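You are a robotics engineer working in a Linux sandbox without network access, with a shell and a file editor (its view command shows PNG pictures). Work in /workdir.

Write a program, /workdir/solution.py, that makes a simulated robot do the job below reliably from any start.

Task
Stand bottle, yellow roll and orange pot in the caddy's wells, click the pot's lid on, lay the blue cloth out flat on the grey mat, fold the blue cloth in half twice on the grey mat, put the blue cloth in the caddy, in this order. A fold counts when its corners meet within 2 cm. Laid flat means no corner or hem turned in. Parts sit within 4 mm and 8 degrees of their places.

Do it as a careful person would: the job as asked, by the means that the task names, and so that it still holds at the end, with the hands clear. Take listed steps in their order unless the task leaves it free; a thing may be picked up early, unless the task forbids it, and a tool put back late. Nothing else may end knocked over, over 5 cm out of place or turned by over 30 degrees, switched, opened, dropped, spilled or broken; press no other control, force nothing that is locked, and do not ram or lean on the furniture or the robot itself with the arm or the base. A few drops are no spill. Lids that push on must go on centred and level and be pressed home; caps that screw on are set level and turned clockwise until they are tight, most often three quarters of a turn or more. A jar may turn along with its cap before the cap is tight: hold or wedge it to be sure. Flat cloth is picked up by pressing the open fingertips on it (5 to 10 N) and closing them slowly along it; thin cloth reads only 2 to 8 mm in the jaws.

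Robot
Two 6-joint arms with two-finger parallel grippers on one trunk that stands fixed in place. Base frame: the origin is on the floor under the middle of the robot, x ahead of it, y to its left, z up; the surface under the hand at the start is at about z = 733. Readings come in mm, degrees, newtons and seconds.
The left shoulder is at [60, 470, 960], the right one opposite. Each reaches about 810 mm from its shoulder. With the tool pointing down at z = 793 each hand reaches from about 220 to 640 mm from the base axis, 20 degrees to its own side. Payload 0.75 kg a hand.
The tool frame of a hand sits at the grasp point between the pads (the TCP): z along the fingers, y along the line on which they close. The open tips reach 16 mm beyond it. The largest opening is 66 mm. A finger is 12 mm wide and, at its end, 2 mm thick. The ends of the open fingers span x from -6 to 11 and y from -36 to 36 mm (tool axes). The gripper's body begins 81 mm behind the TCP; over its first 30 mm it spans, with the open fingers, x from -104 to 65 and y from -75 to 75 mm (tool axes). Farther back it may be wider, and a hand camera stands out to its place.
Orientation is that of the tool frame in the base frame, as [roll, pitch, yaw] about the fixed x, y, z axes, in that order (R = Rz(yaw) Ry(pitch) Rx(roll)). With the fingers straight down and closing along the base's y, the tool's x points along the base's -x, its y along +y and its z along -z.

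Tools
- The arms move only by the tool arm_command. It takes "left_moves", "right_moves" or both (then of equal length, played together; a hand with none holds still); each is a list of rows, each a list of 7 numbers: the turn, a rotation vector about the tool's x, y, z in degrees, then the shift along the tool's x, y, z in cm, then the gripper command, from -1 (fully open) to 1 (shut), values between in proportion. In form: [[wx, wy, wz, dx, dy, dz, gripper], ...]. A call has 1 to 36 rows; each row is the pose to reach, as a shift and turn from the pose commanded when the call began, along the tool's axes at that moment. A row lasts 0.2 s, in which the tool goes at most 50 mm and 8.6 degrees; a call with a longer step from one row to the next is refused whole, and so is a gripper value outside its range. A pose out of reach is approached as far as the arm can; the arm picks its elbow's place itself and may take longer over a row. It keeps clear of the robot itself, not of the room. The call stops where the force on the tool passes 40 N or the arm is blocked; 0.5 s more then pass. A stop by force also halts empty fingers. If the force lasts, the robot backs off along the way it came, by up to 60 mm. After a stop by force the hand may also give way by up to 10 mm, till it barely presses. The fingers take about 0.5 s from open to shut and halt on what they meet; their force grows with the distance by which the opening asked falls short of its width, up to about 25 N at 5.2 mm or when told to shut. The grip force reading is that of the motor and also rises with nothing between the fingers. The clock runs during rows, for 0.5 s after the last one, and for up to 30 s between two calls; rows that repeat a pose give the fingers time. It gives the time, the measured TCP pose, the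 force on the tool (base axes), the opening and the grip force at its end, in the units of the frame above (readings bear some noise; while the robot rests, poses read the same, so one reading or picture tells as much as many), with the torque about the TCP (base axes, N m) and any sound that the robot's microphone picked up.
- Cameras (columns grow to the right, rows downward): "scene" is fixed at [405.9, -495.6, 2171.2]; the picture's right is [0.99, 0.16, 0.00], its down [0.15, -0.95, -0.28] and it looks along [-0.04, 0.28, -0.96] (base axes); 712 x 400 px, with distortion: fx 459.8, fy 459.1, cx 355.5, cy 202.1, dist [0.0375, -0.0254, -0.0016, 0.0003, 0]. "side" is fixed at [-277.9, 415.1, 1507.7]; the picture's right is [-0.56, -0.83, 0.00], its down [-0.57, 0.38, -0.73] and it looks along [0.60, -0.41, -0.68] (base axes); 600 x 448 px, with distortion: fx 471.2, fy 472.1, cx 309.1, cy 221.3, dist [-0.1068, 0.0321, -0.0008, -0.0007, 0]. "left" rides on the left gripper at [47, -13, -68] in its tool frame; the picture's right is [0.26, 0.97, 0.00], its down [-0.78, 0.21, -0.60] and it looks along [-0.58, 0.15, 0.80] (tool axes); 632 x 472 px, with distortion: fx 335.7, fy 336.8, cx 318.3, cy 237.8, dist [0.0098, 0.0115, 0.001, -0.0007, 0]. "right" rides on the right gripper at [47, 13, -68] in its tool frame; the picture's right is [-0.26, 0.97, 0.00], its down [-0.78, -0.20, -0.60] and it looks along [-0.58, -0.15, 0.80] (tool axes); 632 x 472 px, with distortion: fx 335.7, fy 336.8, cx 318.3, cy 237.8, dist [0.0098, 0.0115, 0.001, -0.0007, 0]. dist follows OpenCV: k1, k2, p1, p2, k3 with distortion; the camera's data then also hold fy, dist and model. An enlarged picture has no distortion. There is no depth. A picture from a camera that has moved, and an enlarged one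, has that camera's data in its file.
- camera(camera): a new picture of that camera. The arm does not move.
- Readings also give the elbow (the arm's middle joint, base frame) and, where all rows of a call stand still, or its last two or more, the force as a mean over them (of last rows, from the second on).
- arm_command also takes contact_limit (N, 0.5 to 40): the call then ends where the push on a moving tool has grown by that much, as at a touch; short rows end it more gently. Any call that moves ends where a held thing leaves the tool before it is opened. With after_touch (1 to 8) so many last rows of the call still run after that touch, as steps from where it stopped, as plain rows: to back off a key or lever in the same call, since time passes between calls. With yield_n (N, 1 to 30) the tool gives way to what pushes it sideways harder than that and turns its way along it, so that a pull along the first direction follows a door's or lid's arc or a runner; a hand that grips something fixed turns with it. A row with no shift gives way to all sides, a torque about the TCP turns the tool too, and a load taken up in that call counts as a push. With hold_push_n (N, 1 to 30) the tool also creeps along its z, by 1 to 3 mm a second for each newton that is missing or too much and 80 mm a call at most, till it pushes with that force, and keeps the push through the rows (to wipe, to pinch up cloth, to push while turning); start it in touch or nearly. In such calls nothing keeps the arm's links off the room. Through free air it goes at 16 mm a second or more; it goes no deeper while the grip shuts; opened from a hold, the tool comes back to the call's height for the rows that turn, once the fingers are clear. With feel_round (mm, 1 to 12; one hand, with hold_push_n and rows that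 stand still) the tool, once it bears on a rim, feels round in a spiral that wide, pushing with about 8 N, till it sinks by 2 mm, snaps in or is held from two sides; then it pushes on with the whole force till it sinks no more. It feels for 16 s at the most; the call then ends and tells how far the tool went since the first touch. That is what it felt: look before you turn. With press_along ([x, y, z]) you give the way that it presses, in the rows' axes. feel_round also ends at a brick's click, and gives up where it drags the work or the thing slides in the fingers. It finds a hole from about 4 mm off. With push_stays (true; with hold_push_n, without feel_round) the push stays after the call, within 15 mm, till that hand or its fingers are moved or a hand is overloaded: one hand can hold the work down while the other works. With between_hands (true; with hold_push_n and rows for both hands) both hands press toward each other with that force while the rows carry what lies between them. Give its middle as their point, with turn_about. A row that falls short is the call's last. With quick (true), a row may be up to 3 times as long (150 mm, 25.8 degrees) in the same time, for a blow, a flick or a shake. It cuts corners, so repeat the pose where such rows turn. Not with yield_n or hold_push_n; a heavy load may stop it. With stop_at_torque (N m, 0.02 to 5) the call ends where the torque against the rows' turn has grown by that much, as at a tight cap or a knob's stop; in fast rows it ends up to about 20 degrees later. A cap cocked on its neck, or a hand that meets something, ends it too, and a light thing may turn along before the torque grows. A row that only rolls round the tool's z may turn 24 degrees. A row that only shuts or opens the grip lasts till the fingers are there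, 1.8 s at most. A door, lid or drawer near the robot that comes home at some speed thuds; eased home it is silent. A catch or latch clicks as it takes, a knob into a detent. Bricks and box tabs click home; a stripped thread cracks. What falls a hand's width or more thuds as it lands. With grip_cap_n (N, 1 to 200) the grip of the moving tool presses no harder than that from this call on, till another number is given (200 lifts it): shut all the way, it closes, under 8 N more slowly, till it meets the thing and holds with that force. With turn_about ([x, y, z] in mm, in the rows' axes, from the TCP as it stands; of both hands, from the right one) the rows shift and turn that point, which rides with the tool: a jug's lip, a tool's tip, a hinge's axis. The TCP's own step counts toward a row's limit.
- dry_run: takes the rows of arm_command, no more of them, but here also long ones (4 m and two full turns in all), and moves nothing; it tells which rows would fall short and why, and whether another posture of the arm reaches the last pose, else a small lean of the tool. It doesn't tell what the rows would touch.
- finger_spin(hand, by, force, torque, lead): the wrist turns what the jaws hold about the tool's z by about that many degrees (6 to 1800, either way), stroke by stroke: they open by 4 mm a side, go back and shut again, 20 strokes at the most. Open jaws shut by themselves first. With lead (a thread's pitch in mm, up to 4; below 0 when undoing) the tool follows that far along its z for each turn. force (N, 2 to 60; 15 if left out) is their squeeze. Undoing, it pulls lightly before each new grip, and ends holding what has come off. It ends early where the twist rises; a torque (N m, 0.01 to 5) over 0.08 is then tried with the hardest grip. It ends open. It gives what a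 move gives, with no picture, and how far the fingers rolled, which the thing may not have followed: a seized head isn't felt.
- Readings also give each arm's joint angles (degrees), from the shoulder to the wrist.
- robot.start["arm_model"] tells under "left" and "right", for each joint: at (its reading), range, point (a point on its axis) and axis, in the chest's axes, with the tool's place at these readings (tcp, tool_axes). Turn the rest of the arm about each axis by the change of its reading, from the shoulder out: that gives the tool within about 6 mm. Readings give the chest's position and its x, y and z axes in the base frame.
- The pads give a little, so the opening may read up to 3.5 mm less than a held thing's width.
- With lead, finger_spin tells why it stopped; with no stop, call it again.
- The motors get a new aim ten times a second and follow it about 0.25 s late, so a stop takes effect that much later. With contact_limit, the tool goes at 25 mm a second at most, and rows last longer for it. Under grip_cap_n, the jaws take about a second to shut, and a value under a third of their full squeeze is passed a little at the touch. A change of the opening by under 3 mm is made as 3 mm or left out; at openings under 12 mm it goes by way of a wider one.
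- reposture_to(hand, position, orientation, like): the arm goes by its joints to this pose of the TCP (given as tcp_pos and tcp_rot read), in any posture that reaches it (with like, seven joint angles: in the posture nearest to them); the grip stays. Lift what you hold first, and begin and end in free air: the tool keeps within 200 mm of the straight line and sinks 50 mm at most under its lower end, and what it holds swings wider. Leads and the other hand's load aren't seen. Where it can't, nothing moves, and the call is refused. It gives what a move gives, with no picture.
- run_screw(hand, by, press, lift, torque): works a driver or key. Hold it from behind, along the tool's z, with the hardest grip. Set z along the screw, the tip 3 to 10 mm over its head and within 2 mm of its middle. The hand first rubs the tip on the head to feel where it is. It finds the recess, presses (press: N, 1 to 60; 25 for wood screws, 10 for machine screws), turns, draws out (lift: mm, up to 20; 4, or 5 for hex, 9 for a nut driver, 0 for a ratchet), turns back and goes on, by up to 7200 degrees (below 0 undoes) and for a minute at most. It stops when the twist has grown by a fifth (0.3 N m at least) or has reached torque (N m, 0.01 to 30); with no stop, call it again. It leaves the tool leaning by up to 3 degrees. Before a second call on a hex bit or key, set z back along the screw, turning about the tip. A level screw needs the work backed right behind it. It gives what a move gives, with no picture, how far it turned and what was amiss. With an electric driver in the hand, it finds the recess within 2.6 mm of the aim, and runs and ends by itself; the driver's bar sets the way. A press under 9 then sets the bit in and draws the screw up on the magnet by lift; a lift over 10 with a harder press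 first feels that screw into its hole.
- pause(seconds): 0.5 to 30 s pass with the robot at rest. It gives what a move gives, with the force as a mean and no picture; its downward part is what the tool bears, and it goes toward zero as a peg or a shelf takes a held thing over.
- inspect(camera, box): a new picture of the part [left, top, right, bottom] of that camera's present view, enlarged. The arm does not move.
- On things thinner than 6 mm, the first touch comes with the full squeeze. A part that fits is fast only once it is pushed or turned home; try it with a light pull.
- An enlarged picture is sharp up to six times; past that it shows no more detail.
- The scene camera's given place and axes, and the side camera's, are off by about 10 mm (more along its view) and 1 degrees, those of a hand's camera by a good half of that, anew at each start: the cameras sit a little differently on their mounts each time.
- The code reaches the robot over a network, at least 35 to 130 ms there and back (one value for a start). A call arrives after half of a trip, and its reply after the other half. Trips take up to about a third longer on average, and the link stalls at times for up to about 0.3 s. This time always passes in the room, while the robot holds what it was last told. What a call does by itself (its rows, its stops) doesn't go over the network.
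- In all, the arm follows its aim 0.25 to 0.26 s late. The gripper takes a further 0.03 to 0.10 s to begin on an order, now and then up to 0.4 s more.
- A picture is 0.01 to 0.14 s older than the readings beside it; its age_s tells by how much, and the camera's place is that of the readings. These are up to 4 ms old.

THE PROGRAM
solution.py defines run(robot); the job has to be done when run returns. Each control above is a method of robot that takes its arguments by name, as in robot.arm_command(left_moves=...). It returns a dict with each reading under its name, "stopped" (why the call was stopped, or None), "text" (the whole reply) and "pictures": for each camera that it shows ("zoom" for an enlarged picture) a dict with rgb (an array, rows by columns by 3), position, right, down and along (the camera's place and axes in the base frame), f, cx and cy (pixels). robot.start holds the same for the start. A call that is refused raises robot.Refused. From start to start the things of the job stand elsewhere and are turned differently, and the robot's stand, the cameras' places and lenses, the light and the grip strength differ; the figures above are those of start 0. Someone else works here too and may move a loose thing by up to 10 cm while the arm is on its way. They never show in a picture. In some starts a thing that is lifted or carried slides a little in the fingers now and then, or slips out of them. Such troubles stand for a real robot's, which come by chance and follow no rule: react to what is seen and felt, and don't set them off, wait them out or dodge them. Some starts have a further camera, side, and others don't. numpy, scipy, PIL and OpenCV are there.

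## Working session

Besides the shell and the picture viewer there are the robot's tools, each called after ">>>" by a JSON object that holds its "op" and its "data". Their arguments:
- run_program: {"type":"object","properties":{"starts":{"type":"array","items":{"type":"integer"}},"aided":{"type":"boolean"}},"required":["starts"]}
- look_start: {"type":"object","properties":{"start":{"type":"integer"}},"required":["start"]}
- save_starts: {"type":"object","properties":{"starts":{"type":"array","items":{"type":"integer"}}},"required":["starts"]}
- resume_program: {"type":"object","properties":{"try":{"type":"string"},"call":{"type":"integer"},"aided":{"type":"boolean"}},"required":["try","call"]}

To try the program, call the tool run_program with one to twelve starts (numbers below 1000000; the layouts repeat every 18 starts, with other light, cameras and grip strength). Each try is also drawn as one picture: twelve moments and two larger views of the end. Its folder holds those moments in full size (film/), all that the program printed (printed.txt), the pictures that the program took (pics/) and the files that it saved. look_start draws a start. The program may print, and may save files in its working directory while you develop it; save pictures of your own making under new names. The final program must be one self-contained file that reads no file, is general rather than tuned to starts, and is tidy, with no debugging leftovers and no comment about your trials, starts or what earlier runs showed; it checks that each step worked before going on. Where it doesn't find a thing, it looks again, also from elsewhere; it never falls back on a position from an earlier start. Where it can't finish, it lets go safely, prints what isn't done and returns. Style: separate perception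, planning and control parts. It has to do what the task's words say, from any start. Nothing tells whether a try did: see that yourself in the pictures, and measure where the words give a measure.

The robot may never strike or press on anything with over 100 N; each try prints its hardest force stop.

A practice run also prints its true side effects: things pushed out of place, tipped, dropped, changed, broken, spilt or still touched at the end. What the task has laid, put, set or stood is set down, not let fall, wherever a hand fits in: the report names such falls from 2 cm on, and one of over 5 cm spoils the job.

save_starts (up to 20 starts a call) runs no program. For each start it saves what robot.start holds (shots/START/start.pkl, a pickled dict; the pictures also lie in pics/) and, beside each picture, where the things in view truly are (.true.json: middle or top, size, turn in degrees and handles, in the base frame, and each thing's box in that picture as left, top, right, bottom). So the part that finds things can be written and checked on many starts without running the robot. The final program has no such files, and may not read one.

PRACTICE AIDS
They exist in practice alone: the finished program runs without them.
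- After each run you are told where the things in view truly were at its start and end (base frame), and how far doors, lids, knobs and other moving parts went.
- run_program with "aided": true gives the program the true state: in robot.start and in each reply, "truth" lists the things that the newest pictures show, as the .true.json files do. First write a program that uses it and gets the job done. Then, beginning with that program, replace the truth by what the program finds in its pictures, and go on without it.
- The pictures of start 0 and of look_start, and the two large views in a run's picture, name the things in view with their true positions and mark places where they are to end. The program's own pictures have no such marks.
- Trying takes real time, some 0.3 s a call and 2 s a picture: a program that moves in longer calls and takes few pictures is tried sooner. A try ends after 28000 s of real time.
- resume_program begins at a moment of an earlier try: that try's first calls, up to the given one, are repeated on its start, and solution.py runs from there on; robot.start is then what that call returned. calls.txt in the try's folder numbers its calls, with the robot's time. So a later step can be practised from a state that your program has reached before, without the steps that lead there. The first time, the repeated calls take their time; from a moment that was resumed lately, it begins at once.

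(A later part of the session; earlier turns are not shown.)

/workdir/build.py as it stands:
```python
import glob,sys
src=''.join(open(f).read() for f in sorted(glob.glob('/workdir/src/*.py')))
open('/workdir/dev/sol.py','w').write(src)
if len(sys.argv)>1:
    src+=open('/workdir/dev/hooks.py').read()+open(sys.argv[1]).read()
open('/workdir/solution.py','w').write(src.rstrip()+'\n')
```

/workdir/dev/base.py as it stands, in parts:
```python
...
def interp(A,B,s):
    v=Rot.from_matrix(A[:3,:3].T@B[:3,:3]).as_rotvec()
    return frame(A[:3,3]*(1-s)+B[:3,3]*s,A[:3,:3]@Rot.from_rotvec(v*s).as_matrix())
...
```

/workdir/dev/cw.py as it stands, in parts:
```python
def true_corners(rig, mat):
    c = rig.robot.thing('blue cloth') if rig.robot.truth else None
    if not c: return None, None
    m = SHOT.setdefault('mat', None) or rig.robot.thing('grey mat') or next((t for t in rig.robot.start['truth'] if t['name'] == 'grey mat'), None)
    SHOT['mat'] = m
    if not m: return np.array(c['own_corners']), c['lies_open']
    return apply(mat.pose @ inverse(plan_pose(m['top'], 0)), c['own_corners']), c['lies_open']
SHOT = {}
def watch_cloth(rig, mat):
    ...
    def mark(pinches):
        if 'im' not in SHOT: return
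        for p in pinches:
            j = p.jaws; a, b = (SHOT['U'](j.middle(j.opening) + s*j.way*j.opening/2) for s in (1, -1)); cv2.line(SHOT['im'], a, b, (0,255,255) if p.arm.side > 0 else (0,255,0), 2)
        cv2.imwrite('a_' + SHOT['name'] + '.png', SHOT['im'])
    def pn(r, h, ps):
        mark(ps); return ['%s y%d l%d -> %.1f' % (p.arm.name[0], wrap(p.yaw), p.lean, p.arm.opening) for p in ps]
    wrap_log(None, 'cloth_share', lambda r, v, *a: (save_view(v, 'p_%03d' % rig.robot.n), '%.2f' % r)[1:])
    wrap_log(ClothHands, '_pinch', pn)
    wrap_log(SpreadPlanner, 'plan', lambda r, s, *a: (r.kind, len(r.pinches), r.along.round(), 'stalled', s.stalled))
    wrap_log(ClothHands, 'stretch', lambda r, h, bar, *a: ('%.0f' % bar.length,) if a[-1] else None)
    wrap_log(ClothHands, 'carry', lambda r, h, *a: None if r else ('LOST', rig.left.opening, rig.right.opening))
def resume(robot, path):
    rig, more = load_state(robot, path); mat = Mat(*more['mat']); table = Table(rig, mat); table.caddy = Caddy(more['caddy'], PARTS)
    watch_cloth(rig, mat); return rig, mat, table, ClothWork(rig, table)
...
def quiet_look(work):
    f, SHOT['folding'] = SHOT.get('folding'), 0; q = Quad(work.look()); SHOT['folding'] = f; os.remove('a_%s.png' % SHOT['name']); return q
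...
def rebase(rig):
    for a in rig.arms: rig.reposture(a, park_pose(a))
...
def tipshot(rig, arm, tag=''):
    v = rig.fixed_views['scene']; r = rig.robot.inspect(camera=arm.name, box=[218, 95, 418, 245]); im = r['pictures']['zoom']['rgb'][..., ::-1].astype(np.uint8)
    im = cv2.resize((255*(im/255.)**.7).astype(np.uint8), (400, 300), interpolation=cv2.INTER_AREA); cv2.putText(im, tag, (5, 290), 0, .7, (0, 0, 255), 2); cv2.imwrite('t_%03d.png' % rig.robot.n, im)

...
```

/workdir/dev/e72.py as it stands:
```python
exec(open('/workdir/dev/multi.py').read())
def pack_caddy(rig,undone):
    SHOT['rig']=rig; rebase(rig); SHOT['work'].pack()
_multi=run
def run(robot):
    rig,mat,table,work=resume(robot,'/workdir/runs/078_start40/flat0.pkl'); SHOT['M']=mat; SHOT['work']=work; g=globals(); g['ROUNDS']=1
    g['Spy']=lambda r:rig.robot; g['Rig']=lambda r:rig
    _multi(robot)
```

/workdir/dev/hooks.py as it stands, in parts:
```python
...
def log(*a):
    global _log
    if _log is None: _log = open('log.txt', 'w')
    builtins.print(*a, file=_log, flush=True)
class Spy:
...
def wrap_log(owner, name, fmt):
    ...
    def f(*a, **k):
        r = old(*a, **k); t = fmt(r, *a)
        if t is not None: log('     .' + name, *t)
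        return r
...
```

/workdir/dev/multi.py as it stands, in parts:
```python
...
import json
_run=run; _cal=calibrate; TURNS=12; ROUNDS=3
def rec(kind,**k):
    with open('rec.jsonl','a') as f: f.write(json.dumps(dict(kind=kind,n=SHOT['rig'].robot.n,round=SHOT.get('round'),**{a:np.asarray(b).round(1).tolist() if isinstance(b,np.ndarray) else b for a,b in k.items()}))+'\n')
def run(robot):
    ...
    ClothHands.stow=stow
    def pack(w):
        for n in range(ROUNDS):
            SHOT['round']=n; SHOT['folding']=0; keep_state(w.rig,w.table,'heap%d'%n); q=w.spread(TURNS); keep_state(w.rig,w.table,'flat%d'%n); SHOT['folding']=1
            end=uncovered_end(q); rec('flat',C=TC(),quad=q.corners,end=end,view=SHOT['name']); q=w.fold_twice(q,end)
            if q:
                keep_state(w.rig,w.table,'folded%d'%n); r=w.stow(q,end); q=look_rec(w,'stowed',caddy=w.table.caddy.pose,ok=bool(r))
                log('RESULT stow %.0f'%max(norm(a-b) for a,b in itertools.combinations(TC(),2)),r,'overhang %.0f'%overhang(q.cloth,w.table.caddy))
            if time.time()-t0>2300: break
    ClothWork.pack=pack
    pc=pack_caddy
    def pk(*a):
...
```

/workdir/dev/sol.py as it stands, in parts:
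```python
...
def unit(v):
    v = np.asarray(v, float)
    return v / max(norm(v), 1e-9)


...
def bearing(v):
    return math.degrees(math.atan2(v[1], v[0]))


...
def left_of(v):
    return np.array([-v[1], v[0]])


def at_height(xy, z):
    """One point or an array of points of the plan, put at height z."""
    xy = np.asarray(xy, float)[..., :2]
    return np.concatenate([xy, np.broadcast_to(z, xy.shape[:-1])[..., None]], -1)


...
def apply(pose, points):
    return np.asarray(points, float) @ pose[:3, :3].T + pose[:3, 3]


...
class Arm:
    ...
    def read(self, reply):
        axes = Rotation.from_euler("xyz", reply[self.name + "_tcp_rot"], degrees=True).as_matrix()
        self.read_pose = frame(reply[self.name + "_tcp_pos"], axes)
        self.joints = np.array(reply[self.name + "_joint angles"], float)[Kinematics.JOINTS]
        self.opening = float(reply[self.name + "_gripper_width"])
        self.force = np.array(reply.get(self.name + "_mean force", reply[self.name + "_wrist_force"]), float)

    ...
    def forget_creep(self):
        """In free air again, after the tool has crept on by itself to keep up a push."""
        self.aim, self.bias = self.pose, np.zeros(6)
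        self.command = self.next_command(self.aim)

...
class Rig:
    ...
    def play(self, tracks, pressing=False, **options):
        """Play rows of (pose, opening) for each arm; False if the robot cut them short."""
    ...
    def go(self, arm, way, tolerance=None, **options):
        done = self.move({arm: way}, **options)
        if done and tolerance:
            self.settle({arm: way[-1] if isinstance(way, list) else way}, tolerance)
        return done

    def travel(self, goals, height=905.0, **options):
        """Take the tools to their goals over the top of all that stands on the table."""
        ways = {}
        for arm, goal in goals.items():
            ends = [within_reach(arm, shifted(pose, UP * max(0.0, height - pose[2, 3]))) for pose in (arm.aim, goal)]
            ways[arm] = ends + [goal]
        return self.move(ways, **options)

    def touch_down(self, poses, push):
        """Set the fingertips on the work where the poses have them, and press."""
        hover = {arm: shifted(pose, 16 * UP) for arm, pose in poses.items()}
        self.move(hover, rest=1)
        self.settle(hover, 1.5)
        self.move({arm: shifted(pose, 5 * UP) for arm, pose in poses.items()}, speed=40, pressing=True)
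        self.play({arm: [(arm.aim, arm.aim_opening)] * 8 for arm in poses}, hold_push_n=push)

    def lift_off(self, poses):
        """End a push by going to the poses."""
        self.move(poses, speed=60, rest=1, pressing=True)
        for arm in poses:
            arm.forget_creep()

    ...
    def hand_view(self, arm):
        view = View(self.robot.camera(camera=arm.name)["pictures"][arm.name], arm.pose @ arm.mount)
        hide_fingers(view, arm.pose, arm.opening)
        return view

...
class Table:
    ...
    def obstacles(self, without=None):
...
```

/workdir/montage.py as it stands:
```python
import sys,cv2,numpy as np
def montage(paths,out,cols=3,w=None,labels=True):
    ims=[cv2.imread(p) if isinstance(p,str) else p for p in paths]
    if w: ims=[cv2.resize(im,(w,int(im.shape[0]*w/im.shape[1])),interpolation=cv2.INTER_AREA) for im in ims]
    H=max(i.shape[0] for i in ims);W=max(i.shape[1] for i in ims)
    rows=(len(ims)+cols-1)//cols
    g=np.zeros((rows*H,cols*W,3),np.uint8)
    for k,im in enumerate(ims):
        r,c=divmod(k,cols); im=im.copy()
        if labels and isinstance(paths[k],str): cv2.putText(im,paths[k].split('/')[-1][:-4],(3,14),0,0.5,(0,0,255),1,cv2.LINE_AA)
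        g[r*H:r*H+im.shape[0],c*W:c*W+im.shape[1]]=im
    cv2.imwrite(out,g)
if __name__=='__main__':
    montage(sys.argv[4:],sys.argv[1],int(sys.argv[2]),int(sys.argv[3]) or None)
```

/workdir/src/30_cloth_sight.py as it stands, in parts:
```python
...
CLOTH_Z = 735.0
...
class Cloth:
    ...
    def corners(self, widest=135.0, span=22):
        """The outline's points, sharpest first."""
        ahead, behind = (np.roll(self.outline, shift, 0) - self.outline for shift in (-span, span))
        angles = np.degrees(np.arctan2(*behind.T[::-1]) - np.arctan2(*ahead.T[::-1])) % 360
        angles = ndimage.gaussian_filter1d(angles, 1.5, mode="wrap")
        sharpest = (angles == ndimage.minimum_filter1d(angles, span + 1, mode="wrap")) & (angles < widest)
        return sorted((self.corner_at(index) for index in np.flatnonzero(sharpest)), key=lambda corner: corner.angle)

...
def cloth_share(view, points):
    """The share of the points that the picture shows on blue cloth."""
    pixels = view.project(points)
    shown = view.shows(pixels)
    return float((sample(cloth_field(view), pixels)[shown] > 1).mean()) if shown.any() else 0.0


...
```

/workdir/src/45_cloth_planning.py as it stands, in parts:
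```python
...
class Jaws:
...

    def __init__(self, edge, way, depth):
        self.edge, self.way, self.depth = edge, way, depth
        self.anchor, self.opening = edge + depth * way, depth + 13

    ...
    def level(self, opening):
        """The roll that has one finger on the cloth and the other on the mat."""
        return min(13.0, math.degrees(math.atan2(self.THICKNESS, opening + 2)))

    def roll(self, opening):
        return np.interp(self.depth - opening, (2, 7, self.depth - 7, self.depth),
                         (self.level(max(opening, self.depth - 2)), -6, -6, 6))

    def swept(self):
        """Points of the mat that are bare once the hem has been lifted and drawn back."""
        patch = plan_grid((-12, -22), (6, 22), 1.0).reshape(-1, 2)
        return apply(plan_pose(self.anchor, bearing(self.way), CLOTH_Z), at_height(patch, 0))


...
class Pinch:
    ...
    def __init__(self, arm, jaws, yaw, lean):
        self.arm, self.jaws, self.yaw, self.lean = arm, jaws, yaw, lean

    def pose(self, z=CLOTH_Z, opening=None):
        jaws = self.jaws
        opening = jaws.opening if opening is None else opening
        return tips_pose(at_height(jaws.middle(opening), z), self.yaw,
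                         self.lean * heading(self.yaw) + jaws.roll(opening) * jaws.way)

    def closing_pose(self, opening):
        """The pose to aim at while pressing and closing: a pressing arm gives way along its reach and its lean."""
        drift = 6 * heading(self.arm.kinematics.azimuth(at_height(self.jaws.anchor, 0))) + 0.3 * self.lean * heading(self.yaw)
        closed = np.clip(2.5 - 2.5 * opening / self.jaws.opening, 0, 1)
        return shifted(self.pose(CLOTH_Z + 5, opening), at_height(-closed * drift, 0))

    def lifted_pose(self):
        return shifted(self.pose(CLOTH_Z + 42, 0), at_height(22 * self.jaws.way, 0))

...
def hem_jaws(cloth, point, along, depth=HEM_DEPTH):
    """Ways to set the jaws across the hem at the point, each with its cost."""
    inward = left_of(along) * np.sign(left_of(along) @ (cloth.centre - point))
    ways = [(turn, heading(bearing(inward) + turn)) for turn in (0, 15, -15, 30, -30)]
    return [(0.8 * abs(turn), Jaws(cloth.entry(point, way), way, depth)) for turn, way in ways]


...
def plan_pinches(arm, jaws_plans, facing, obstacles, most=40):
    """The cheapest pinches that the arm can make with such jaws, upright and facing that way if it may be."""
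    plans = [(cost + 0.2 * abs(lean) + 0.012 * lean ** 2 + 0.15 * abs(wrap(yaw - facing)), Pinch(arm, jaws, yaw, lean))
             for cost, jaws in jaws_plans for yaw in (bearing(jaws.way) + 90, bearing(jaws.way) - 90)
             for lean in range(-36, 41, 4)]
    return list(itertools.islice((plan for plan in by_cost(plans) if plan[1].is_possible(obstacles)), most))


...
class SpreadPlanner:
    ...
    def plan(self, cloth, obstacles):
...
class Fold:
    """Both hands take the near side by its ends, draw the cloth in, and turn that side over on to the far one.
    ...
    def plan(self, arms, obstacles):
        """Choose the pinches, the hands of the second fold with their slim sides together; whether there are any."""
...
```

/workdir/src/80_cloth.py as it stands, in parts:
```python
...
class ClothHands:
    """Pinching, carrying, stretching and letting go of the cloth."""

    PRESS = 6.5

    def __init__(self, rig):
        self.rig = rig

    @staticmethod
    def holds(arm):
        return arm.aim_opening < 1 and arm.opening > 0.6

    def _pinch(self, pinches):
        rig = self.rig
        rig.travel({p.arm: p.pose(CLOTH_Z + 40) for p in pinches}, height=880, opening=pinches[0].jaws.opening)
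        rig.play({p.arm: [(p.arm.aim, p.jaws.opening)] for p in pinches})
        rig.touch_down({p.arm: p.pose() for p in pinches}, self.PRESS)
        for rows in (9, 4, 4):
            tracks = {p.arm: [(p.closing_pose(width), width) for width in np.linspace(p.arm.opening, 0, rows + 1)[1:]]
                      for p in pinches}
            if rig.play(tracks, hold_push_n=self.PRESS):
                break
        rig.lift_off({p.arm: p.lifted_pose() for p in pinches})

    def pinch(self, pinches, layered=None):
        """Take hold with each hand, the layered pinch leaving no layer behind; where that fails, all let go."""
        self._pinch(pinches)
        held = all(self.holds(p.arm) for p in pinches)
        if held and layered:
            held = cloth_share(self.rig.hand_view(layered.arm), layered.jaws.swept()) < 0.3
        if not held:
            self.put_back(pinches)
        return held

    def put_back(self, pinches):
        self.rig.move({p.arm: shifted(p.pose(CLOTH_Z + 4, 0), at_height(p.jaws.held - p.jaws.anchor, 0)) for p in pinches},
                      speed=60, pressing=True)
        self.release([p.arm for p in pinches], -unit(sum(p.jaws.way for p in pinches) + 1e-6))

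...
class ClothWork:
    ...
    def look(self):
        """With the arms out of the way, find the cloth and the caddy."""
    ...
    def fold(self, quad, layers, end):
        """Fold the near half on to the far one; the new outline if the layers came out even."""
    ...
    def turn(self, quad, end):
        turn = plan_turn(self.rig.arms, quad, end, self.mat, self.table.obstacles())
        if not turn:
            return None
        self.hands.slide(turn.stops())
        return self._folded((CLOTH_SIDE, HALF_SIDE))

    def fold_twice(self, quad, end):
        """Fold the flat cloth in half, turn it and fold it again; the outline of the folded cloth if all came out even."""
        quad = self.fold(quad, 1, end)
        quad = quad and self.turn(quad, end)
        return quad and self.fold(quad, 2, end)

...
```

```bash
cd /workdir && tail -n 80 runs/096_start40/calls.txt | cut -c1-110 | head -70; sed -n 1,110p src/70_parts.py
```

```text
480 543.9 s arm_command
481 547.1 s arm_command
482 551.6 s arm_command
483 554.1 s arm_command
484 557.7 s arm_command
485 557.8 s inspect
486 558.0 s inspect
487 558.3 s inspect
488 559.5 s pause
489 560.4 s reposture_to
490 561.2 s reposture_to
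491 561.3 s inspect
492 561.6 s inspect
493 561.9 s inspect
494 565.0 s arm_command
495 565.8 s arm_command
496 566.8 s arm_command
497 568.0 s arm_command
498 569.2 s arm_command
499 570.3 s arm_command
500 572.5 s arm_command
501 575.1 s arm_command
502 576.7 s arm_command
503 579.4 s arm_command
504 579.5 s inspect
505 583.1 s arm_command
506 583.2 s camera
507 583.4 s camera
508 584.9 s arm_command
509 585.0 s camera
510 585.2 s camera
511 585.4 s inspect
512 588.0 s arm_command
513 591.0 s arm_command
514 591.1 s inspect
515 591.4 s inspect
516 591.7 s inspect
517 598.9 s arm_command
518 599.9 s arm_command
519 601.1 s arm_command
520 602.3 s arm_command
521 603.5 s arm_command
522 604.8 s arm_command
523 605.8 s arm_command
524 608.0 s arm_command
525 613.5 s arm_command
526 615.3 s arm_command
527 621.4 s arm_command
528 621.5 s inspect
529 621.7 s inspect
530 621.9 s inspect
531 628.6 s arm_command
532 629.5 s arm_command
533 630.5 s arm_command
534 631.6 s arm_command
535 633.8 s arm_command
536 636.2 s arm_command
537 637.9 s arm_command
538 637.9 s camera
539 639.2 s arm_command
540 641.8 s arm_command
541 648.0 s arm_command
542 648.1 s inspect
543 648.3 s inspect
544 648.6 s inspect
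545 655.4 s arm_command
546 656.2 s arm_command
547 657.2 s arm_command
548 658.4 s arm_command
549 659.4 s arm_command
# =============================================================================
# Control: keeping track of the table
# =============================================================================

class Table:
    """Where the things were last seen."""

    def __init__(self, rig, mat):
        self.rig, self.mat = rig, mat
        self.caddy, self.parts, self.cloth_posts = None, {}, []
        far = mat.centre[0] + MAT_SIDE / 2 + WALL_BEYOND_MAT
        self.zones = [((220, mat.centre[1] + y0), (far, mat.centre[1] + y1))
                      for y0, y1 in ((120, 500), (-220, 200), (-620, -140))]

    @property
    def stowed(self):
        return self.caddy.stowed if self.caddy else []

    def floor(self, xy):
        return np.where(self.caddy.covers(xy), FLOOR_Z, self.mat.floor(xy))

    def zone_view(self, zone, camera):
        (x0, y0), (x1, y1) = zone
        return self.rig.close_up(box_points((x0, x1), (y0, y1), (TABLE_Z, 830), 1000), camera)

    def survey(self):
        """With the arms out of the way, find the caddy, the parts that are in it and the others."""
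        park(self.rig)
        views, self.parts = [], {}
        for camera in self.rig.fixed_views:
            views += [(self.zone_view(zone, camera), zone) for zone in self.zones]
            if camera == "scene":
                self._note_caddy(views)
                self.note_cloth(*views[0])
            unsure = [part for part in self.stowed if find_seated(views[2][0], part, self.caddy.seat(part)) is None]
            for part in PARTS:
                if part not in self.parts and (part not in self.stowed or part in unsure):
                    self._note_part(part, views[-3:])
            if all(part in self.parts or part in self.stowed for part in PARTS):
                break

    def _note_caddy(self, views):
        for view, zone in views[::-1]:
            caddy = find_caddy(view, *zone, self.stowed)
            if caddy:
                self.caddy = caddy
                return
        raise Failure("the caddy was not found")

    def _note_part(self, part, views):
        def best(lying):
            finds = [find_part(view, part, (low[0], max(low[1], self.mat.centre[1] - 490)), high, self.floor, lying)
                     for view, (low, high) in views]
            return max(finds, key=lambda find: find[0])

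        share, pose = best(False)
        if share < 0.75 and part is not LID:
            share, pose = max((share, pose), best(True), key=lambda find: find[0])
        if share > SEEN:
            if norm((pose[:3, 3] - self.caddy.seat(part))[:2]) < 8 and part is not LID:
                self.stowed.extend({part} - set(self.stowed))
            elif part not in self.stowed or (share > 0.7 and norm((pose[:3, 3] - self.caddy.seat(part))[:2]) > 45):
                self.parts[part] = pose
                self.caddy.stowed = [other for other in self.stowed if other is not part]

    def note_cloth(self, view, zone):
        blue, grid = plan_image(view, colour_field(view, "blue"), *zone, 5.0, 745.0)
        cloth = ndimage.binary_opening(blue > 0.5, iterations=4)
        self.cloth_posts = [(*xy, 20, 790) for xy in grid[::4, ::4][cloth[::4, ::4]]]

    def obstacles(self, without=None):
        walls = Outline.polygon(TRAY_CENTRE + rectangle(TRAY_HALF, TRAY_HALF), 0, 18).points
        posts = self.cloth_posts + [(*self.caddy.point(xy)[:2], 7, RIM_Z) for xy in walls]
        for part in PARTS:
            posts.append((*self.caddy.seat(part)[:2], part.radius + 4, RIM_Z))
            pose = frame(self.caddy.seat(part)) if part in self.stowed else self.parts.get(part)
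            if part is not without and pose is not None:
                top = part.hull(pose)[:, 2].max()
                posts += [(*apply(pose, UP * z)[:2], part.radius, top) for z in np.linspace(0, part.height, 4)]
        return Obstacles(self.mat, posts)

    def refit_caddy(self, view, hold):
        """Take the caddy's place from a hand camera's picture; False if that doesn't show it there."""
        for part in self.stowed:
            view.hide(part.hull(frame(self.caddy.seat(part))), margin=4)
        view.hide(hold.part.hull(hold.pose), margin=2)
        caddy, share = self.caddy.fitted(view, least_seen=0.12)
        if share > 0.45:
            self.caddy = caddy
        return share > 0.45

    def follow_caddy(self):
        """With the arms out of the way, keep up with the caddy's place, though the cloth may cover some of it."""
        view = self.zone_view(self.zones[2], "scene")
        caddy, share = self.caddy.fitted(view)
        self.caddy = caddy if share > 0.6 else find_caddy(view, *self.zones[2], self.stowed) or self.caddy

    def caddy_stayed(self):
        """Whether a fixed camera shows the caddy where it was, though an arm may hide some of it."""
        for camera in self.rig.fixed_views:
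            caddy, share = self.caddy.fitted(self.zone_view(self.zones[2], camera))
            if share > 0.3 and norm(caddy.seat(POT) - self.caddy.seat(POT)) < 5:
                return True
        return False


# =============================================================================
# Control: putting the round parts in the caddy
# =============================================================================
```

```bash
cd /workdir && cat > dev/e73.py <<'E'
exec(open('/workdir/dev/cw.py').read())
def run(robot):
    rig,mat,table,work=resume(robot,'/workdir/runs/078_start40/flat0.pkl'); rebase(rig); ob=table.obstacles(); H=work.hands; a=rig.right
    q=quiet_look(work); f=Fold(q,2,1,mat); f.plan(rig.arms,ob); p=f.pinches[1]; j=p.jaws
    log('edge',j.edge,'way',j.way,'yaw',p.yaw,'lean',p.lean)
    def show(tag):
        tipshot(rig,a,'%s %.1f'%(tag,a.opening)); rig.robot.camera(camera='scene'); C=true_corners(rig,mat)[0]
        fs=[[apply(a.pose,[x,s*(a.opening/2+1),16])-at_height(j.edge,733) for x in (-4,6.2)] for s in (1,-1)]
        fs=sorted([np.array([[x[:2]@j.way,x[:2]@left_of(j.way),x[2]] for x in F]) for F in fs],key=lambda x:x[0,0])
        log(tag,a.opening,'outer',fs[0].round(1).tolist(),'inner',fs[1].round(1).tolist(),(C[[0,3]]-at_height(j.edge,733)).round().astype(int).tolist(),a.force)
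    rig.travel({a:p.pose(CLOTH_Z+40)},height=880,opening=j.opening); rig.play({a:[(a.aim,j.opening)]}); rig.touch_down({a:p.pose()},6.5); show('down')
    ws=np.linspace(a.opening,0,10)[1:]
    for part in (ws[:3],ws[3:4],ws[4:5],ws[5:6],ws[6:7],ws[7:]):
        rig.play({a:[(p.closing_pose(w),w) for w in part]},hold_push_n=6.5); show('w')
    rig.lift_off({a:p.lifted_pose()}); show('up')
E
python3 build.py dev/e73.py
```

```text
(no output)
```

>>> {"op": "resume_program", "data": {"try": "096_start40", "call": 530, "aided": true}}

```text
start 40: the program ran to its end; ended at 648 s after 34 calls; force stops 0; side effects: sk cloth is still touched; picture: runs/097_start40/film.png
truly, at the start (base frame, mm): caddy middle [445.0, -421.0, 745.0], turned 124.0 degrees; small cleaner bottle middle [378.0, 152.0, 782.0], turned -74.0 degrees; bag roll middle [413.0, 332.0, 772.0], turned -99.0 degrees; shard pot middle [305.0, 357.0, 760.0], turned 19.0 degrees; shard pot lid middle [272.0, 181.0, 743.0], turned -93.0 degrees; blue cloth middle [563.0, 232.0, 749.0], its own corners [[578.0, 329.0, 731.0], [577.0, 238.0, 731.0], [502.0, 91.0, 734.0], [646.0, 225.0, 732.0]], 27% lying open; grey mat top [425.0, -71.0, 733.0], turned -90.0 degrees; caddy top [474.0, -402.0, 734.0], turned 124.0 degrees
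truly, at the end (base frame, mm): caddy middle [445.0, -421.0, 745.0], turned 124.0 degrees; small cleaner bottle middle [403.0, -535.0, 786.0], turned -1.0 degrees; bag roll middle [320.0, -411.0, 776.0], turned -117.0 degrees; shard pot middle [360.0, -471.0, 764.0], turned -17.0 degrees; shard pot lid middle [360.0, -471.0, 801.0], turned -71.0 degrees; blue cloth middle [443.0, -15.0, 738.0], its own corners [[326.0, -73.0, 767.0], [580.0, -100.0, 734.0], [580.0, -96.0, 736.0], [327.0, -60.0, 773.0]], 48% lying open; grey mat top [425.0, -71.0, 733.0], turned -90.0 degrees; caddy top [474.0, -401.0, 734.0], turned 124.0 degrees
```

```bash
cd /workdir && cat runs/097_start40/log.txt | cut -c1-260; python3 montage.py pics/m.png 4 400 runs/097_start40/t_*.png
```

```text
LOOK 493 0.51 spread 0.51 diam 333
edge [296.5 -53. ] way [ 1.  -0.1] yaw -95.78793213921526 lean -8
down 31.2 outer [[-13.6, -5.1, -0.9], [-13.7, 5.0, 0.5]] inner [[19.5, -5.2, 1.4], [19.5, 4.9, 2.9]] [[-2, -14, 1], [5, -3, 4]] [-1.3 -2.9  7.6]
w 21.3 outer [[-5.9, -4.0, -0.8], [-6.1, 6.0, 0.8]] inner [[17.2, -4.1, 1.6], [17.1, 5.9, 3.2]] [[-4, -13, 1], [3, -1, 5]] [0.6 2.1 5.2]
w 17.1 outer [[-4.0, -4.2, -0.8], [-4.2, 5.9, 0.8]] inner [[15.0, -4.2, 1.7], [14.8, 5.9, 3.3]] [[-4, -13, 1], [1, 0, 4]] [1.3 1.9 6.4]
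w 13.7 outer [[-1.2, -3.6, 0.4], [-1.3, 6.5, 2.1]] inner [[14.5, -3.5, 1.0], [14.3, 6.6, 2.7]] [[-1, -13, 2], [2, 1, 5]] [-3.5 -3.7 11.8]
   [text] 510 ['stopped in row 1 (right hand): the held thing left the tool; the commanded pose is now the measured one']
w 10.6 outer [[0.6, -3.5, 2.7], [0.6, 6.6, 4.3]] inner [[13.1, -3.3, 1.5], [13.1, 6.8, 3.2]] [[3, -13, 1], [4, 1, 8]] [-0.2  0.3  3.7]
   [text] 513 ['stopped in row 1 (right hand): the held thing left the tool; the commanded pose is now the measured one']
w 11.4 outer [[3.6, -7.4, 5.8], [3.6, 2.7, 7.4]] inner [[16.9, -7.2, 4.6], [17.0, 2.9, 6.1]] [[4, -16, 3], [6, -3, 11]] [-1.4 -0.3  0.4]
w 2.3 outer [[11.4, -5.1, 8.6], [11.2, 5.0, 10.2]] inner [[15.7, -5.1, 9.0], [15.5, 5.0, 10.6]] [[13, -14, 8], [14, -1, 15]] [0.8 3.1 5. ]
up 2.3 outer [[33.6, -5.5, 34.3], [33.4, 4.6, 35.7]] inner [[37.8, -5.5, 34.8], [37.7, 4.6, 36.1]] [[36, -17, 34], [37, -4, 40]] [-0.1 -0.2 -1.7]
```

View /workdir/pics/m.png

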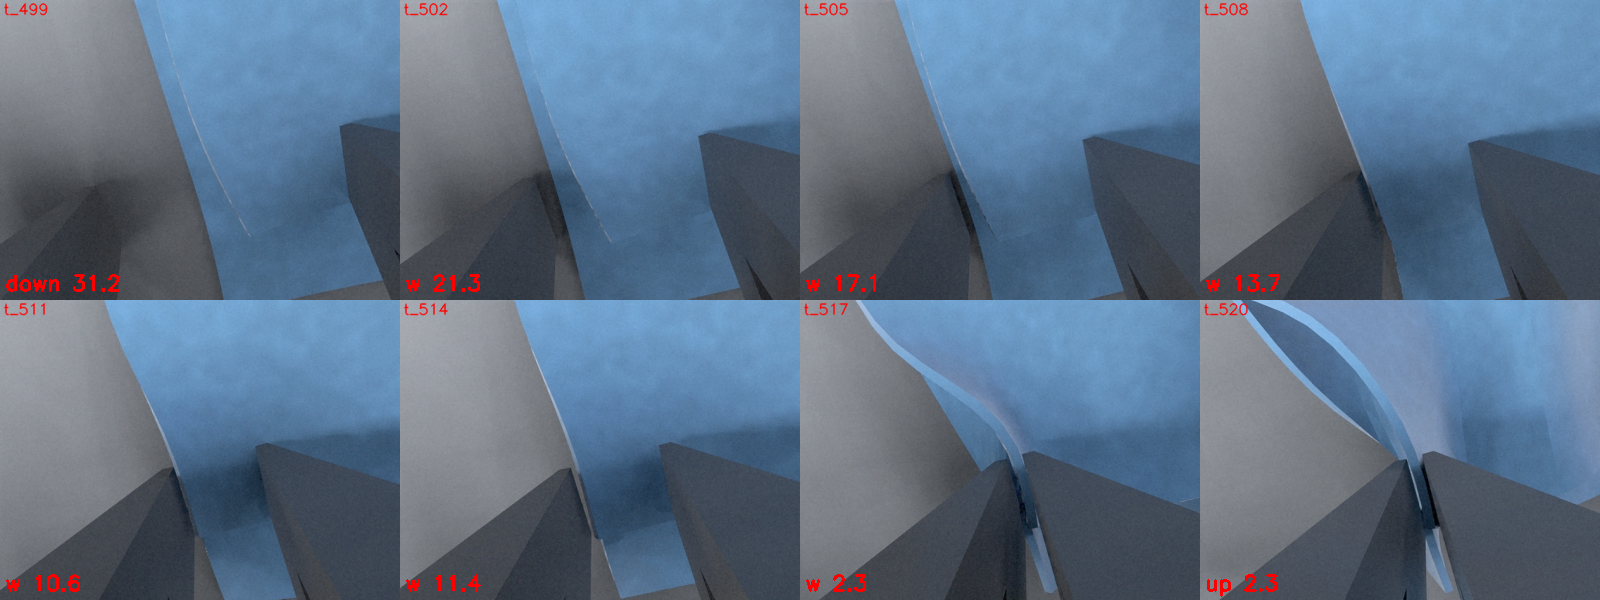

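```bash
cd /workdir && cp -r src src_bak7 && python3 - <<'E'
import re
p='src/45_cloth_planning.py'; s=open(p).read()
s=s.replace('''    def __init__(self, edge, way, depth):
        self.edge, self.way, self.depth = edge, way, depth
''','''    def __init__(self, edge, way, depth):
        self.edge, self.way, self.depth, self.delay = edge, way, depth, 0.0
''')
s=s.replace('''        return np.interp(self.depth - opening, (2, 7, self.depth - 7, self.depth),
                         (self.level(max(opening, self.depth - 2)), -6, -6, 6))
''','''        rising = 2 + self.delay
        return np.interp(self.depth - opening, (rising, rising + 5, max(self.depth - 7, rising + 5), self.depth),
                         (self.level(max(opening, self.depth - rising)), -6, -6, 6))
''')
open(p,'w').write(s)
p='src/80_cloth.py'; s=open(p).read()
a=s.index('    def _pinch(self, pinches):'); b=s.index('        held = all(self.holds(p.arm) for p in pinches)')
s=s[:a]+'''    def _close(self, pinches):
        rig = self.rig
        rig.touch_down({p.arm: p.pose() for p in pinches}, self.PRESS)
        for rows in (9, 4, 4):
            tracks = {p.arm: [(p.closing_pose(width), width) for width in np.linspace(p.arm.opening, 0, rows + 1)[1:]]
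                      for p in pinches}
            if rig.play(tracks, hold_push_n=self.PRESS):
                break

    def _close_again(self, pinch):
        """Open on the spot and close once more, the outer finger staying down for longer."""
        arm, jaws = pinch.arm, pinch.jaws
        self.rig.play({arm: [(pinch.pose(CLOTH_Z + up, width), width) for up, width in
                             ((8, 8), (12, 16), (16, jaws.opening), (25, jaws.opening), (25, jaws.opening))]}, pressing=True)
        arm.forget_creep()
        jaws.delay = min(jaws.delay + 4, jaws.depth - 9)
        self._close([pinch])

    def _pinch(self, pinches, layered=None):
        rig = self.rig
        rig.travel({p.arm: p.pose(CLOTH_Z + 40) for p in pinches}, height=880, opening=pinches[0].jaws.opening)
        rig.play({p.arm: [(p.arm.aim, p.jaws.opening)] for p in pinches})
        self._close(pinches)
        for _ in range(2):
            if layered and layered.arm.opening < self.TWO_LAYERS:
                self._close_again(layered)
        rig.lift_off({p.arm: p.lifted_pose() for p in pinches})

    def pinch(self, pinches, layered=None):
        """Take hold with each hand, the layered pinch leaving no layer behind; where that fails, all let go."""
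        self._pinch(pinches, layered)
'''+s[b:]
s=s.replace("    PRESS = 6.5\n","    PRESS = 6.5\n    TWO_LAYERS = 1.8\n")
open(p,'w').write(s)
p='dev/cw.py'; s=open(p).read()
s=s.replace("    def pn(r, h, ps):","    def pn(r, h, ps, *a):").replace("    wrap_log(ClothHands, '_pinch', pn)\n","    wrap_log(ClothHands, '_pinch', pn)\n    wrap_log(ClothHands, '_close', lambda r, h, ps: ([(p.arm.opening, p.jaws.depth, p.jaws.delay) for p in ps],) if SHOT.get('folding') else None)\n")
open(p,'w').write(s)
E
python3 - <<'E'
p='/workdir/dev/multi.py'; s=open(p).read()
s=s.replace("    def pack(w):\n",'''    RNG=np.random.default_rng(int(abs(robot.start['left_tcp_pos'][0]*10+robot.start['right_tcp_pos'][1]*1000)))
    def option(j,o):
        d,dl=[(18,0),(18,3),(21,3),(21,6),(18,0),(24,0)][o]; j.__init__(j.edge,j.way,d); j.delay=dl
        if o==4: j.roll=lambda w:np.interp(j.depth-w,(2+j.delay,8+j.delay,14+j.delay/4,18),(j.level(max(w,16)),0,0,6))
        if o==5: j.roll=j.level
        return j
    fp=Fold.plan
    def fplan(f,*a):
        r=fp(f,*a)
        if r and f.layers==2:
            o=int(RNG.integers(5)); option(f.pinches[f.end].jaws,o); log('OPTION',o); rec('option',o=o)
        return r
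    Fold.plan=fplan
    def trials(w,q,end):
        H=w.hands; rig=w.rig; a=rig.arms[end]; o=int(RNG.integers(6))
        for k,place in enumerate((0,70,135,200,277,0,102,168,232)):
            q=quiet_look(w); ob=w.table.obstacles(); o=(o+1)%6
            near=q.corners[3 if end==0 else 0]; far=q.corners[2 if end==0 else 1]; closed=q.corners[0 if end==0 else 3]
            al=unit(closed-near) if place==0 else unit(far-near); pt=near+(place or 16)*al
            j=option(hem_jaws(q.cloth,pt,al)[0][1],o); ps=plan_pinches(a,[(0,j)],bearing(al)+180 if place==0 else 0,ob)
            if not ps: continue
            p=ps[0][1]; C0=TC(); opens=[]
            rig.travel({a:p.pose(CLOTH_Z+40)},height=880,opening=j.opening); rig.play({a:[(a.aim,j.opening)]}); n0=robot.n; H._close([p]); opens.append(a.opening); calls=robot.n-n0
            if a.opening<1.8: H._close_again(p); opens.append(a.opening)
            rig.lift_off({a:p.lifted_pose()}); share=cloth_share(rig.hand_view(a),j.swept()); tipshot(rig,a,'o%d p%d %s %.2f'%(o,place,opens,share)); shot='t_%03d'%robot.n
            robot.camera(camera='scene'); C1=TC(); tips=a.tips; H.put_back([p]); robot.camera(camera='scene')
            rec('trial',o=o,place=place,opens=opens,lifted=a.opening,share=share,lean=int(p.lean),C0=C0,C1=C1,C2=TC(),tips=tips,edge=j.edge,way=j.way,shot=shot,calls=calls)
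        w.look()
    def pack(w):
''')
s=s.replace("view=SHOT['name']); q=w.fold_twice(q,end)\n",'''view=SHOT['name'])
            if n==ROUNDS-1 and TRIALS:
                q=w.fold(q,1,end); q=q and w.turn(q,end)
                if q: trials(w,q,end)
                break
            q=w.fold_twice(q,end)
''')
s=s.replace("TURNS=12; ROUNDS=3","TURNS=12; ROUNDS=3; TRIALS=True").replace("if time.time()-t0>2300: break","if time.time()-t0>2600: break")
open(p,'w').write(s)
p='/workdir/dev/e72.py'; s=open(p).read()
s=s.replace("g['ROUNDS']=1","g['ROUNDS']=2"); open(p,'w').write(s)
E
python3 build.py dev/e72.py
```

```text
(no output)
```

>>> {"op": "resume_program", "data": {"try": "078_start40", "call": 487, "aided": true}}

```text
start 40: the program ran to its end; ended at 801 s after 160 calls; force stops 0; side effects: none; picture: runs/098_start40/film.png
truly, at the start (base frame, mm): caddy middle [445.0, -421.0, 745.0], turned 124.0 degrees; small cleaner bottle middle [378.0, 152.0, 782.0], turned -74.0 degrees; bag roll middle [413.0, 332.0, 772.0], turned -99.0 degrees; shard pot middle [305.0, 357.0, 760.0], turned 19.0 degrees; shard pot lid middle [272.0, 181.0, 743.0], turned -93.0 degrees; blue cloth middle [563.0, 232.0, 749.0], its own corners [[578.0, 329.0, 731.0], [577.0, 238.0, 731.0], [502.0, 91.0, 734.0], [646.0, 225.0, 732.0]], 27% lying open; grey mat top [425.0, -71.0, 733.0], turned -90.0 degrees; caddy top [474.0, -402.0, 734.0], turned 124.0 degrees
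truly, at the end (base frame, mm): caddy middle [445.0, -421.0, 745.0], turned 124.0 degrees; small cleaner bottle middle [404.0, -535.0, 786.0], turned -2.0 degrees; bag roll middle [320.0, -411.0, 776.0], turned -117.0 degrees; shard pot middle [360.0, -471.0, 764.0], turned -17.0 degrees; shard pot lid middle [360.0, -471.0, 801.0], turned -71.0 degrees; blue cloth middle [485.0, -397.0, 739.0], its own corners [[511.0, -308.0, 753.0], [537.0, -326.0, 752.0], [527.0, -312.0, 752.0], [522.0, -305.0, 751.0]], 28% lying open; grey mat top [425.0, -71.0, 733.0], turned -90.0 degrees; caddy top [474.0, -401.0, 734.0], turned 124.0 degrees
truly, parts that move: white order box left lid wing turns from 90 (shut) to 0 (open) degrees: 0 at the start, 0 to 0 on the way, 0 at the end; white order box left back ear turns from 90 (shut) to 0 (open) degrees: 0 at the start, 0 to 0 on the way, 0 at the end; white order box lid flap turns from 90 (shut) to 0 (open) degrees: 0 at the start, 0 to 0 on the way, 0 at the end; white order box left side turns from 90 (shut) to 0 (open) degrees: 0 at the start, 0 to 0 on the way, 0 at the end; white order box lid turns from 90 (shut) to 0 (open) degrees: -0 at the start, -0 to -0 on the way, -0 at the end
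```

```bash
cd /workdir; cat runs/098_start40/log.txt | cut -c1-220
```

```text
saved heap0 at call 490 real 1
LOOK 493 0.98 spread 1.01 diam 417 len [296. 288. 295. 294.] skew 2 blunt [2.3 2.3 0.7 2. ] wav 3.6 c [ 15. -14.]
saved flat0 at call 493 real 4
     ._close [(1.9, 18.0, 0.0), (3.0, 18.0, 0.0)]
     ._pinch l y-89 l4 -> 1.9 r y90 l0 -> 1.9
LOOK 504 0.74 spread 0.38 diam 313 len [120. 290. 106. 296.] skew 4 blunt [0.2 2.3 0.1 0.2] wav 1.5 c [-35.  -6.] gaps [292. 387. 255. 245. 378. 288.] [[458, -217, 734], [446, 74, 741], [246, 70, 882], [247, -217, 877]]
     aim [[-5.0, 8.0], [6.0, 9.0]]
     ._follow 507 [[0.0, 0.0], [0.5, 0.0]] [0. 0.]
     ._follow 510 [[0.0, 0.0], [1.0, -1.0]] [0. 0.]
LOOK 516 0.52 spread 0.51 diam 331 len [148. 293. 147. 299.] skew 3 blunt [2.4 2.3 0.8 1.6] wav 1.9 c [-52.  -6.] gaps [293. 294.  10.   5. 288. 289.] [[459, -217, 734], [447, 75, 734], [443, 76, 737], [450, -212, 736]]
RESULT fold1 10 judged True
OPTION 0
LOOK 530 0.51 spread 0.51 diam 330 len [294. 146. 297. 148.] skew 2 blunt [1.3 0.6 1.4 2.2] wav 1.9 c [16. 64.] gaps [295. 297.  10.   5. 290. 292.] [[292, -62, 734], [587, -88, 734], [588, -83, 736], [298, -54, 736]]
RESULT turned 10 judged True
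OPTION 3
     ._close [(3.0, 18.0, 0.0), (1.9, 21, 6)]
     ._pinch l y84 l-20 -> 2.3 r y-95 l-8 -> 1.9
     .cloth_share 0.96
LOOK 548 0.5 spread 0.50 diam 326 len [289. 147. 291. 146.] skew 1 blunt [2.4 0.6 1.3 7.3] wav 5.3 c [16. 67.] gaps [295. 297.  11.   5. 288. 290.] [[290, -53, 734], [584, -88, 734], [585, -84, 736], [297, -54, 743]]
OPTION 3
     ._close [(1.9, 18.0, 0.0), (2.7, 21, 6)]
     ._pinch l y84 l-20 -> 1.9 r y-95 l-8 -> 2.7
     .cloth_share 0.00
LOOK 559 0.36 spread 0.20 diam 192 len [102. 147. 129. 149.] skew 9 blunt [0.4 0.7 1.3 0.5] wav 1.0 c [-40.  60.] gaps [251. 251.   4.   5. 251. 252.] [[240, -52, 888], [435, -88, 734], [437, -84, 736], [241, -48, 889]]
     aim [[2.0, -16.0], [-8.0, -15.0]]
     ._follow 562 [[-2.5, 0.0], [-0.5, 0.0]] [0. 0.]
     ._follow 565 [[5.0, 0.0], [12.0, 0.0]] [0. 0.]
     ._follow 569 [[-1.0, 0.0], [1.0, 0.0]] [5.1 5.1]
     ._follow 572 [[1.0, 0.0], [0.5, 0.0]] [5.1 5.1]
LOOK 578 0.27 spread 0.26 diam 206 len [152. 148. 147. 150.] skew 3 blunt [1.6 3.1 8.6 0.6] wav 2.4 c [-41.  60.] gaps [ 9.  9. 10.  4.  9.  6.] [[448, -86, 743], [449, -87, 734], [451, -84, 735], [456, -84, 738]]
RESULT fold2 10 judged True
saved folded0 at call 578 real 218
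     ._close [(6.1, 32.0, 0.0)]
     ._pinch r y37 l12 -> 6.1
LOOK 596 0.26 spread 0.27 diam 210 len [157. 163. 136. 153.] skew 11 blunt [4.  9.5 8.7 5.7] wav 6.1 c [  73. -331.] gaps [20. 10.  9. 17. 25.  8.] [[534, -313, 771], [548, -326, 765], [541, -310, 765], [535, -305, 767]]
LOOK 607 0.27 spread 0.28 diam 212 len [149. 156. 154. 154.] skew 2 blunt [ 3.5  0.5 13.8  2.9] wav 7.7 c [  63. -327.] gaps [25. 10.  7. 17. 26.  9.] [[527, -305, 758], [545, -322, 755], [536, -308, 755], [531, -300, 75
LOOK 619 0.28 spread 0.28 diam 211 len [149. 155. 159. 154.] skew 3 blunt [ 3.8  0.8 14.6  3.5] wav 9.2 c [  61. -328.] gaps [28. 13.  9. 17. 26.  9.] [[523, -304, 755], [545, -321, 753], [535, -307, 753], [530, -300, 75
LOOK 631 0.27 spread 0.28 diam 210 len [149. 155. 159. 154.] skew 4 blunt [ 3.9  1.  14.8  3.5] wav 9.3 c [  61. -328.] gaps [29. 14. 10. 17. 26.  9.] [[521, -304, 754], [545, -321, 752], [535, -307, 752], [530, -300, 75
LOOK 641 0.28 spread 0.28 diam 210 len [149. 154. 158. 155.] skew 3 blunt [ 3.6  0.5 13.8  3.5] wav 8.4 c [  61. -328.] gaps [32. 17. 12. 17. 26.  9.] [[519, -303, 753], [545, -321, 752], [535, -307, 752], [530, -300, 75
LOOK 644 0.28 spread 0.28 diam 210 len [149. 154. 159. 155.] skew 4 blunt [ 4.4  0.7 14.4  3.5] wav 9.0 c [  61. -328.] gaps [32. 17. 12. 17. 26.  9.] [[519, -303, 753], [545, -321, 752], [535, -307, 752], [530, -300, 75
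RESULT stow 32 False overhang 2
saved heap1 at call 644 real 390
LOOK 647 0.28 spread 0.28 diam 210
Traceback (most recent call last):
  File "<string>", line 88, in pk
  File "solution.py", line 2794, in pack_caddy
    SHOT['rig']=rig; rebase(rig); SHOT['work'].pack()
                                  ~~~~~~~~~~~~~~~~~^^
  File "<string>", line 74, in pack
  File "solution.py", line 2541, in spread
    lay = planner.plan(cloth, obstacles)
  File "solution.py", line 2787, in f
    r = old(*a, **k); t = fmt(r, *a)
  File "solution.py", line 1482, in plan
    raise Failure("the cloth lies out of both hands' reach")
<run_path>.Failure: the cloth lies out of both hands' reach

647 Stopped: the cloth lies out of both hands' reach. Not in the caddy as asked: bottle, roll, pot, lid, cloth
END 647 395
```

```bash
cd /workdir && grep -E '"(hanging|in|let|stowed)"' runs/098_start40/rec.jsonl | cut -c1-520; python3 montage.py pics/m.png 3 520 runs/098_start40/v_578.png runs/098_start40/v_596.png runs/098_start40/v_644.png; grep -n "RIM_Z\|FLOOR_Z =\|TRAY_" src/27_parts.py src/40_planning.py | head
```

```text
{"kind": "hanging", "n": 588, "round": 0, "C": [[546.1, -263.3, 774.0], [553.3, -287.2, 769.0], [540.2, -275.3, 765.0], [539.2, -271.3, 766.0]], "tips": [513.1, -253.1, 953.5], "way": -100.74137800795685}
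{"kind": "in", "n": 590, "round": 0, "C": [[534.4, -313.3, 771.0], [549.5, -326.3, 765.0], [541.4, -311.3, 764.0], [535.4, -305.3, 767.0]], "tips": [471.5, -469.8, 743.2], "way": -100.74137800795685}
{"kind": "let", "n": 592, "round": 0, "C": [[534.4, -313.3, 771.0], [548.5, -326.3, 765.0], [541.4, -310.3, 765.0], [535.4, -305.3, 767.0]], "tips": [466.3, -476.5, 782.5], "way": -100.74137800795685}
{"kind": "stowed", "n": 644, "round": 0, "C": [[519.4, -303.4, 753.0], [545.5, -321.3, 752.0], [535.4, -307.3, 752.0], [530.4, -300.4, 751.0]], "quad": [[447.0, -493.7], [586.6, -442.3], [543.1, -294.5], [393.9, -348.0]], "view": "644", "blunt": [4.4, 0.7, 14.4, 3.5], "wav": 8.996617651757036, "caddy": [[-0.6, -0.8, 0.0, 454.8], [0.8, -0.6, -0.0, -416.7], [0.0, -0.0, 1.0, 730.3], [0.0, 0.0, 0.0, 1.0]], "ok": false}
src/27_parts.py:56:RIM_Z = 760.0
src/27_parts.py:57:FLOOR_Z = 734.0
src/27_parts.py:58:TRAY_CENTRE = np.array([0.0, -35.0])
src/27_parts.py:59:TRAY_HALF = 95.0
src/27_parts.py:183:        shapes = [(colour, shape.only(shape.points[:, 2] > RIM_Z + 8 - seat[2]))
src/27_parts.py:207:        eye, rim = apply(inverse(pose), eye), RIM_Z - TABLE_Z
src/27_parts.py:210:        hollows.append(Outline.polygon(TRAY_CENTRE + rectangle(TRAY_HALF, TRAY_HALF), rim, 24))
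src/27_parts.py:211:        sides = [Outline.polygon(TRAY_CENTRE + rectangle(TRAY_HALF + 2.4, TRAY_HALF + 2.4), z, 24) for z in (rim, 0)]
```

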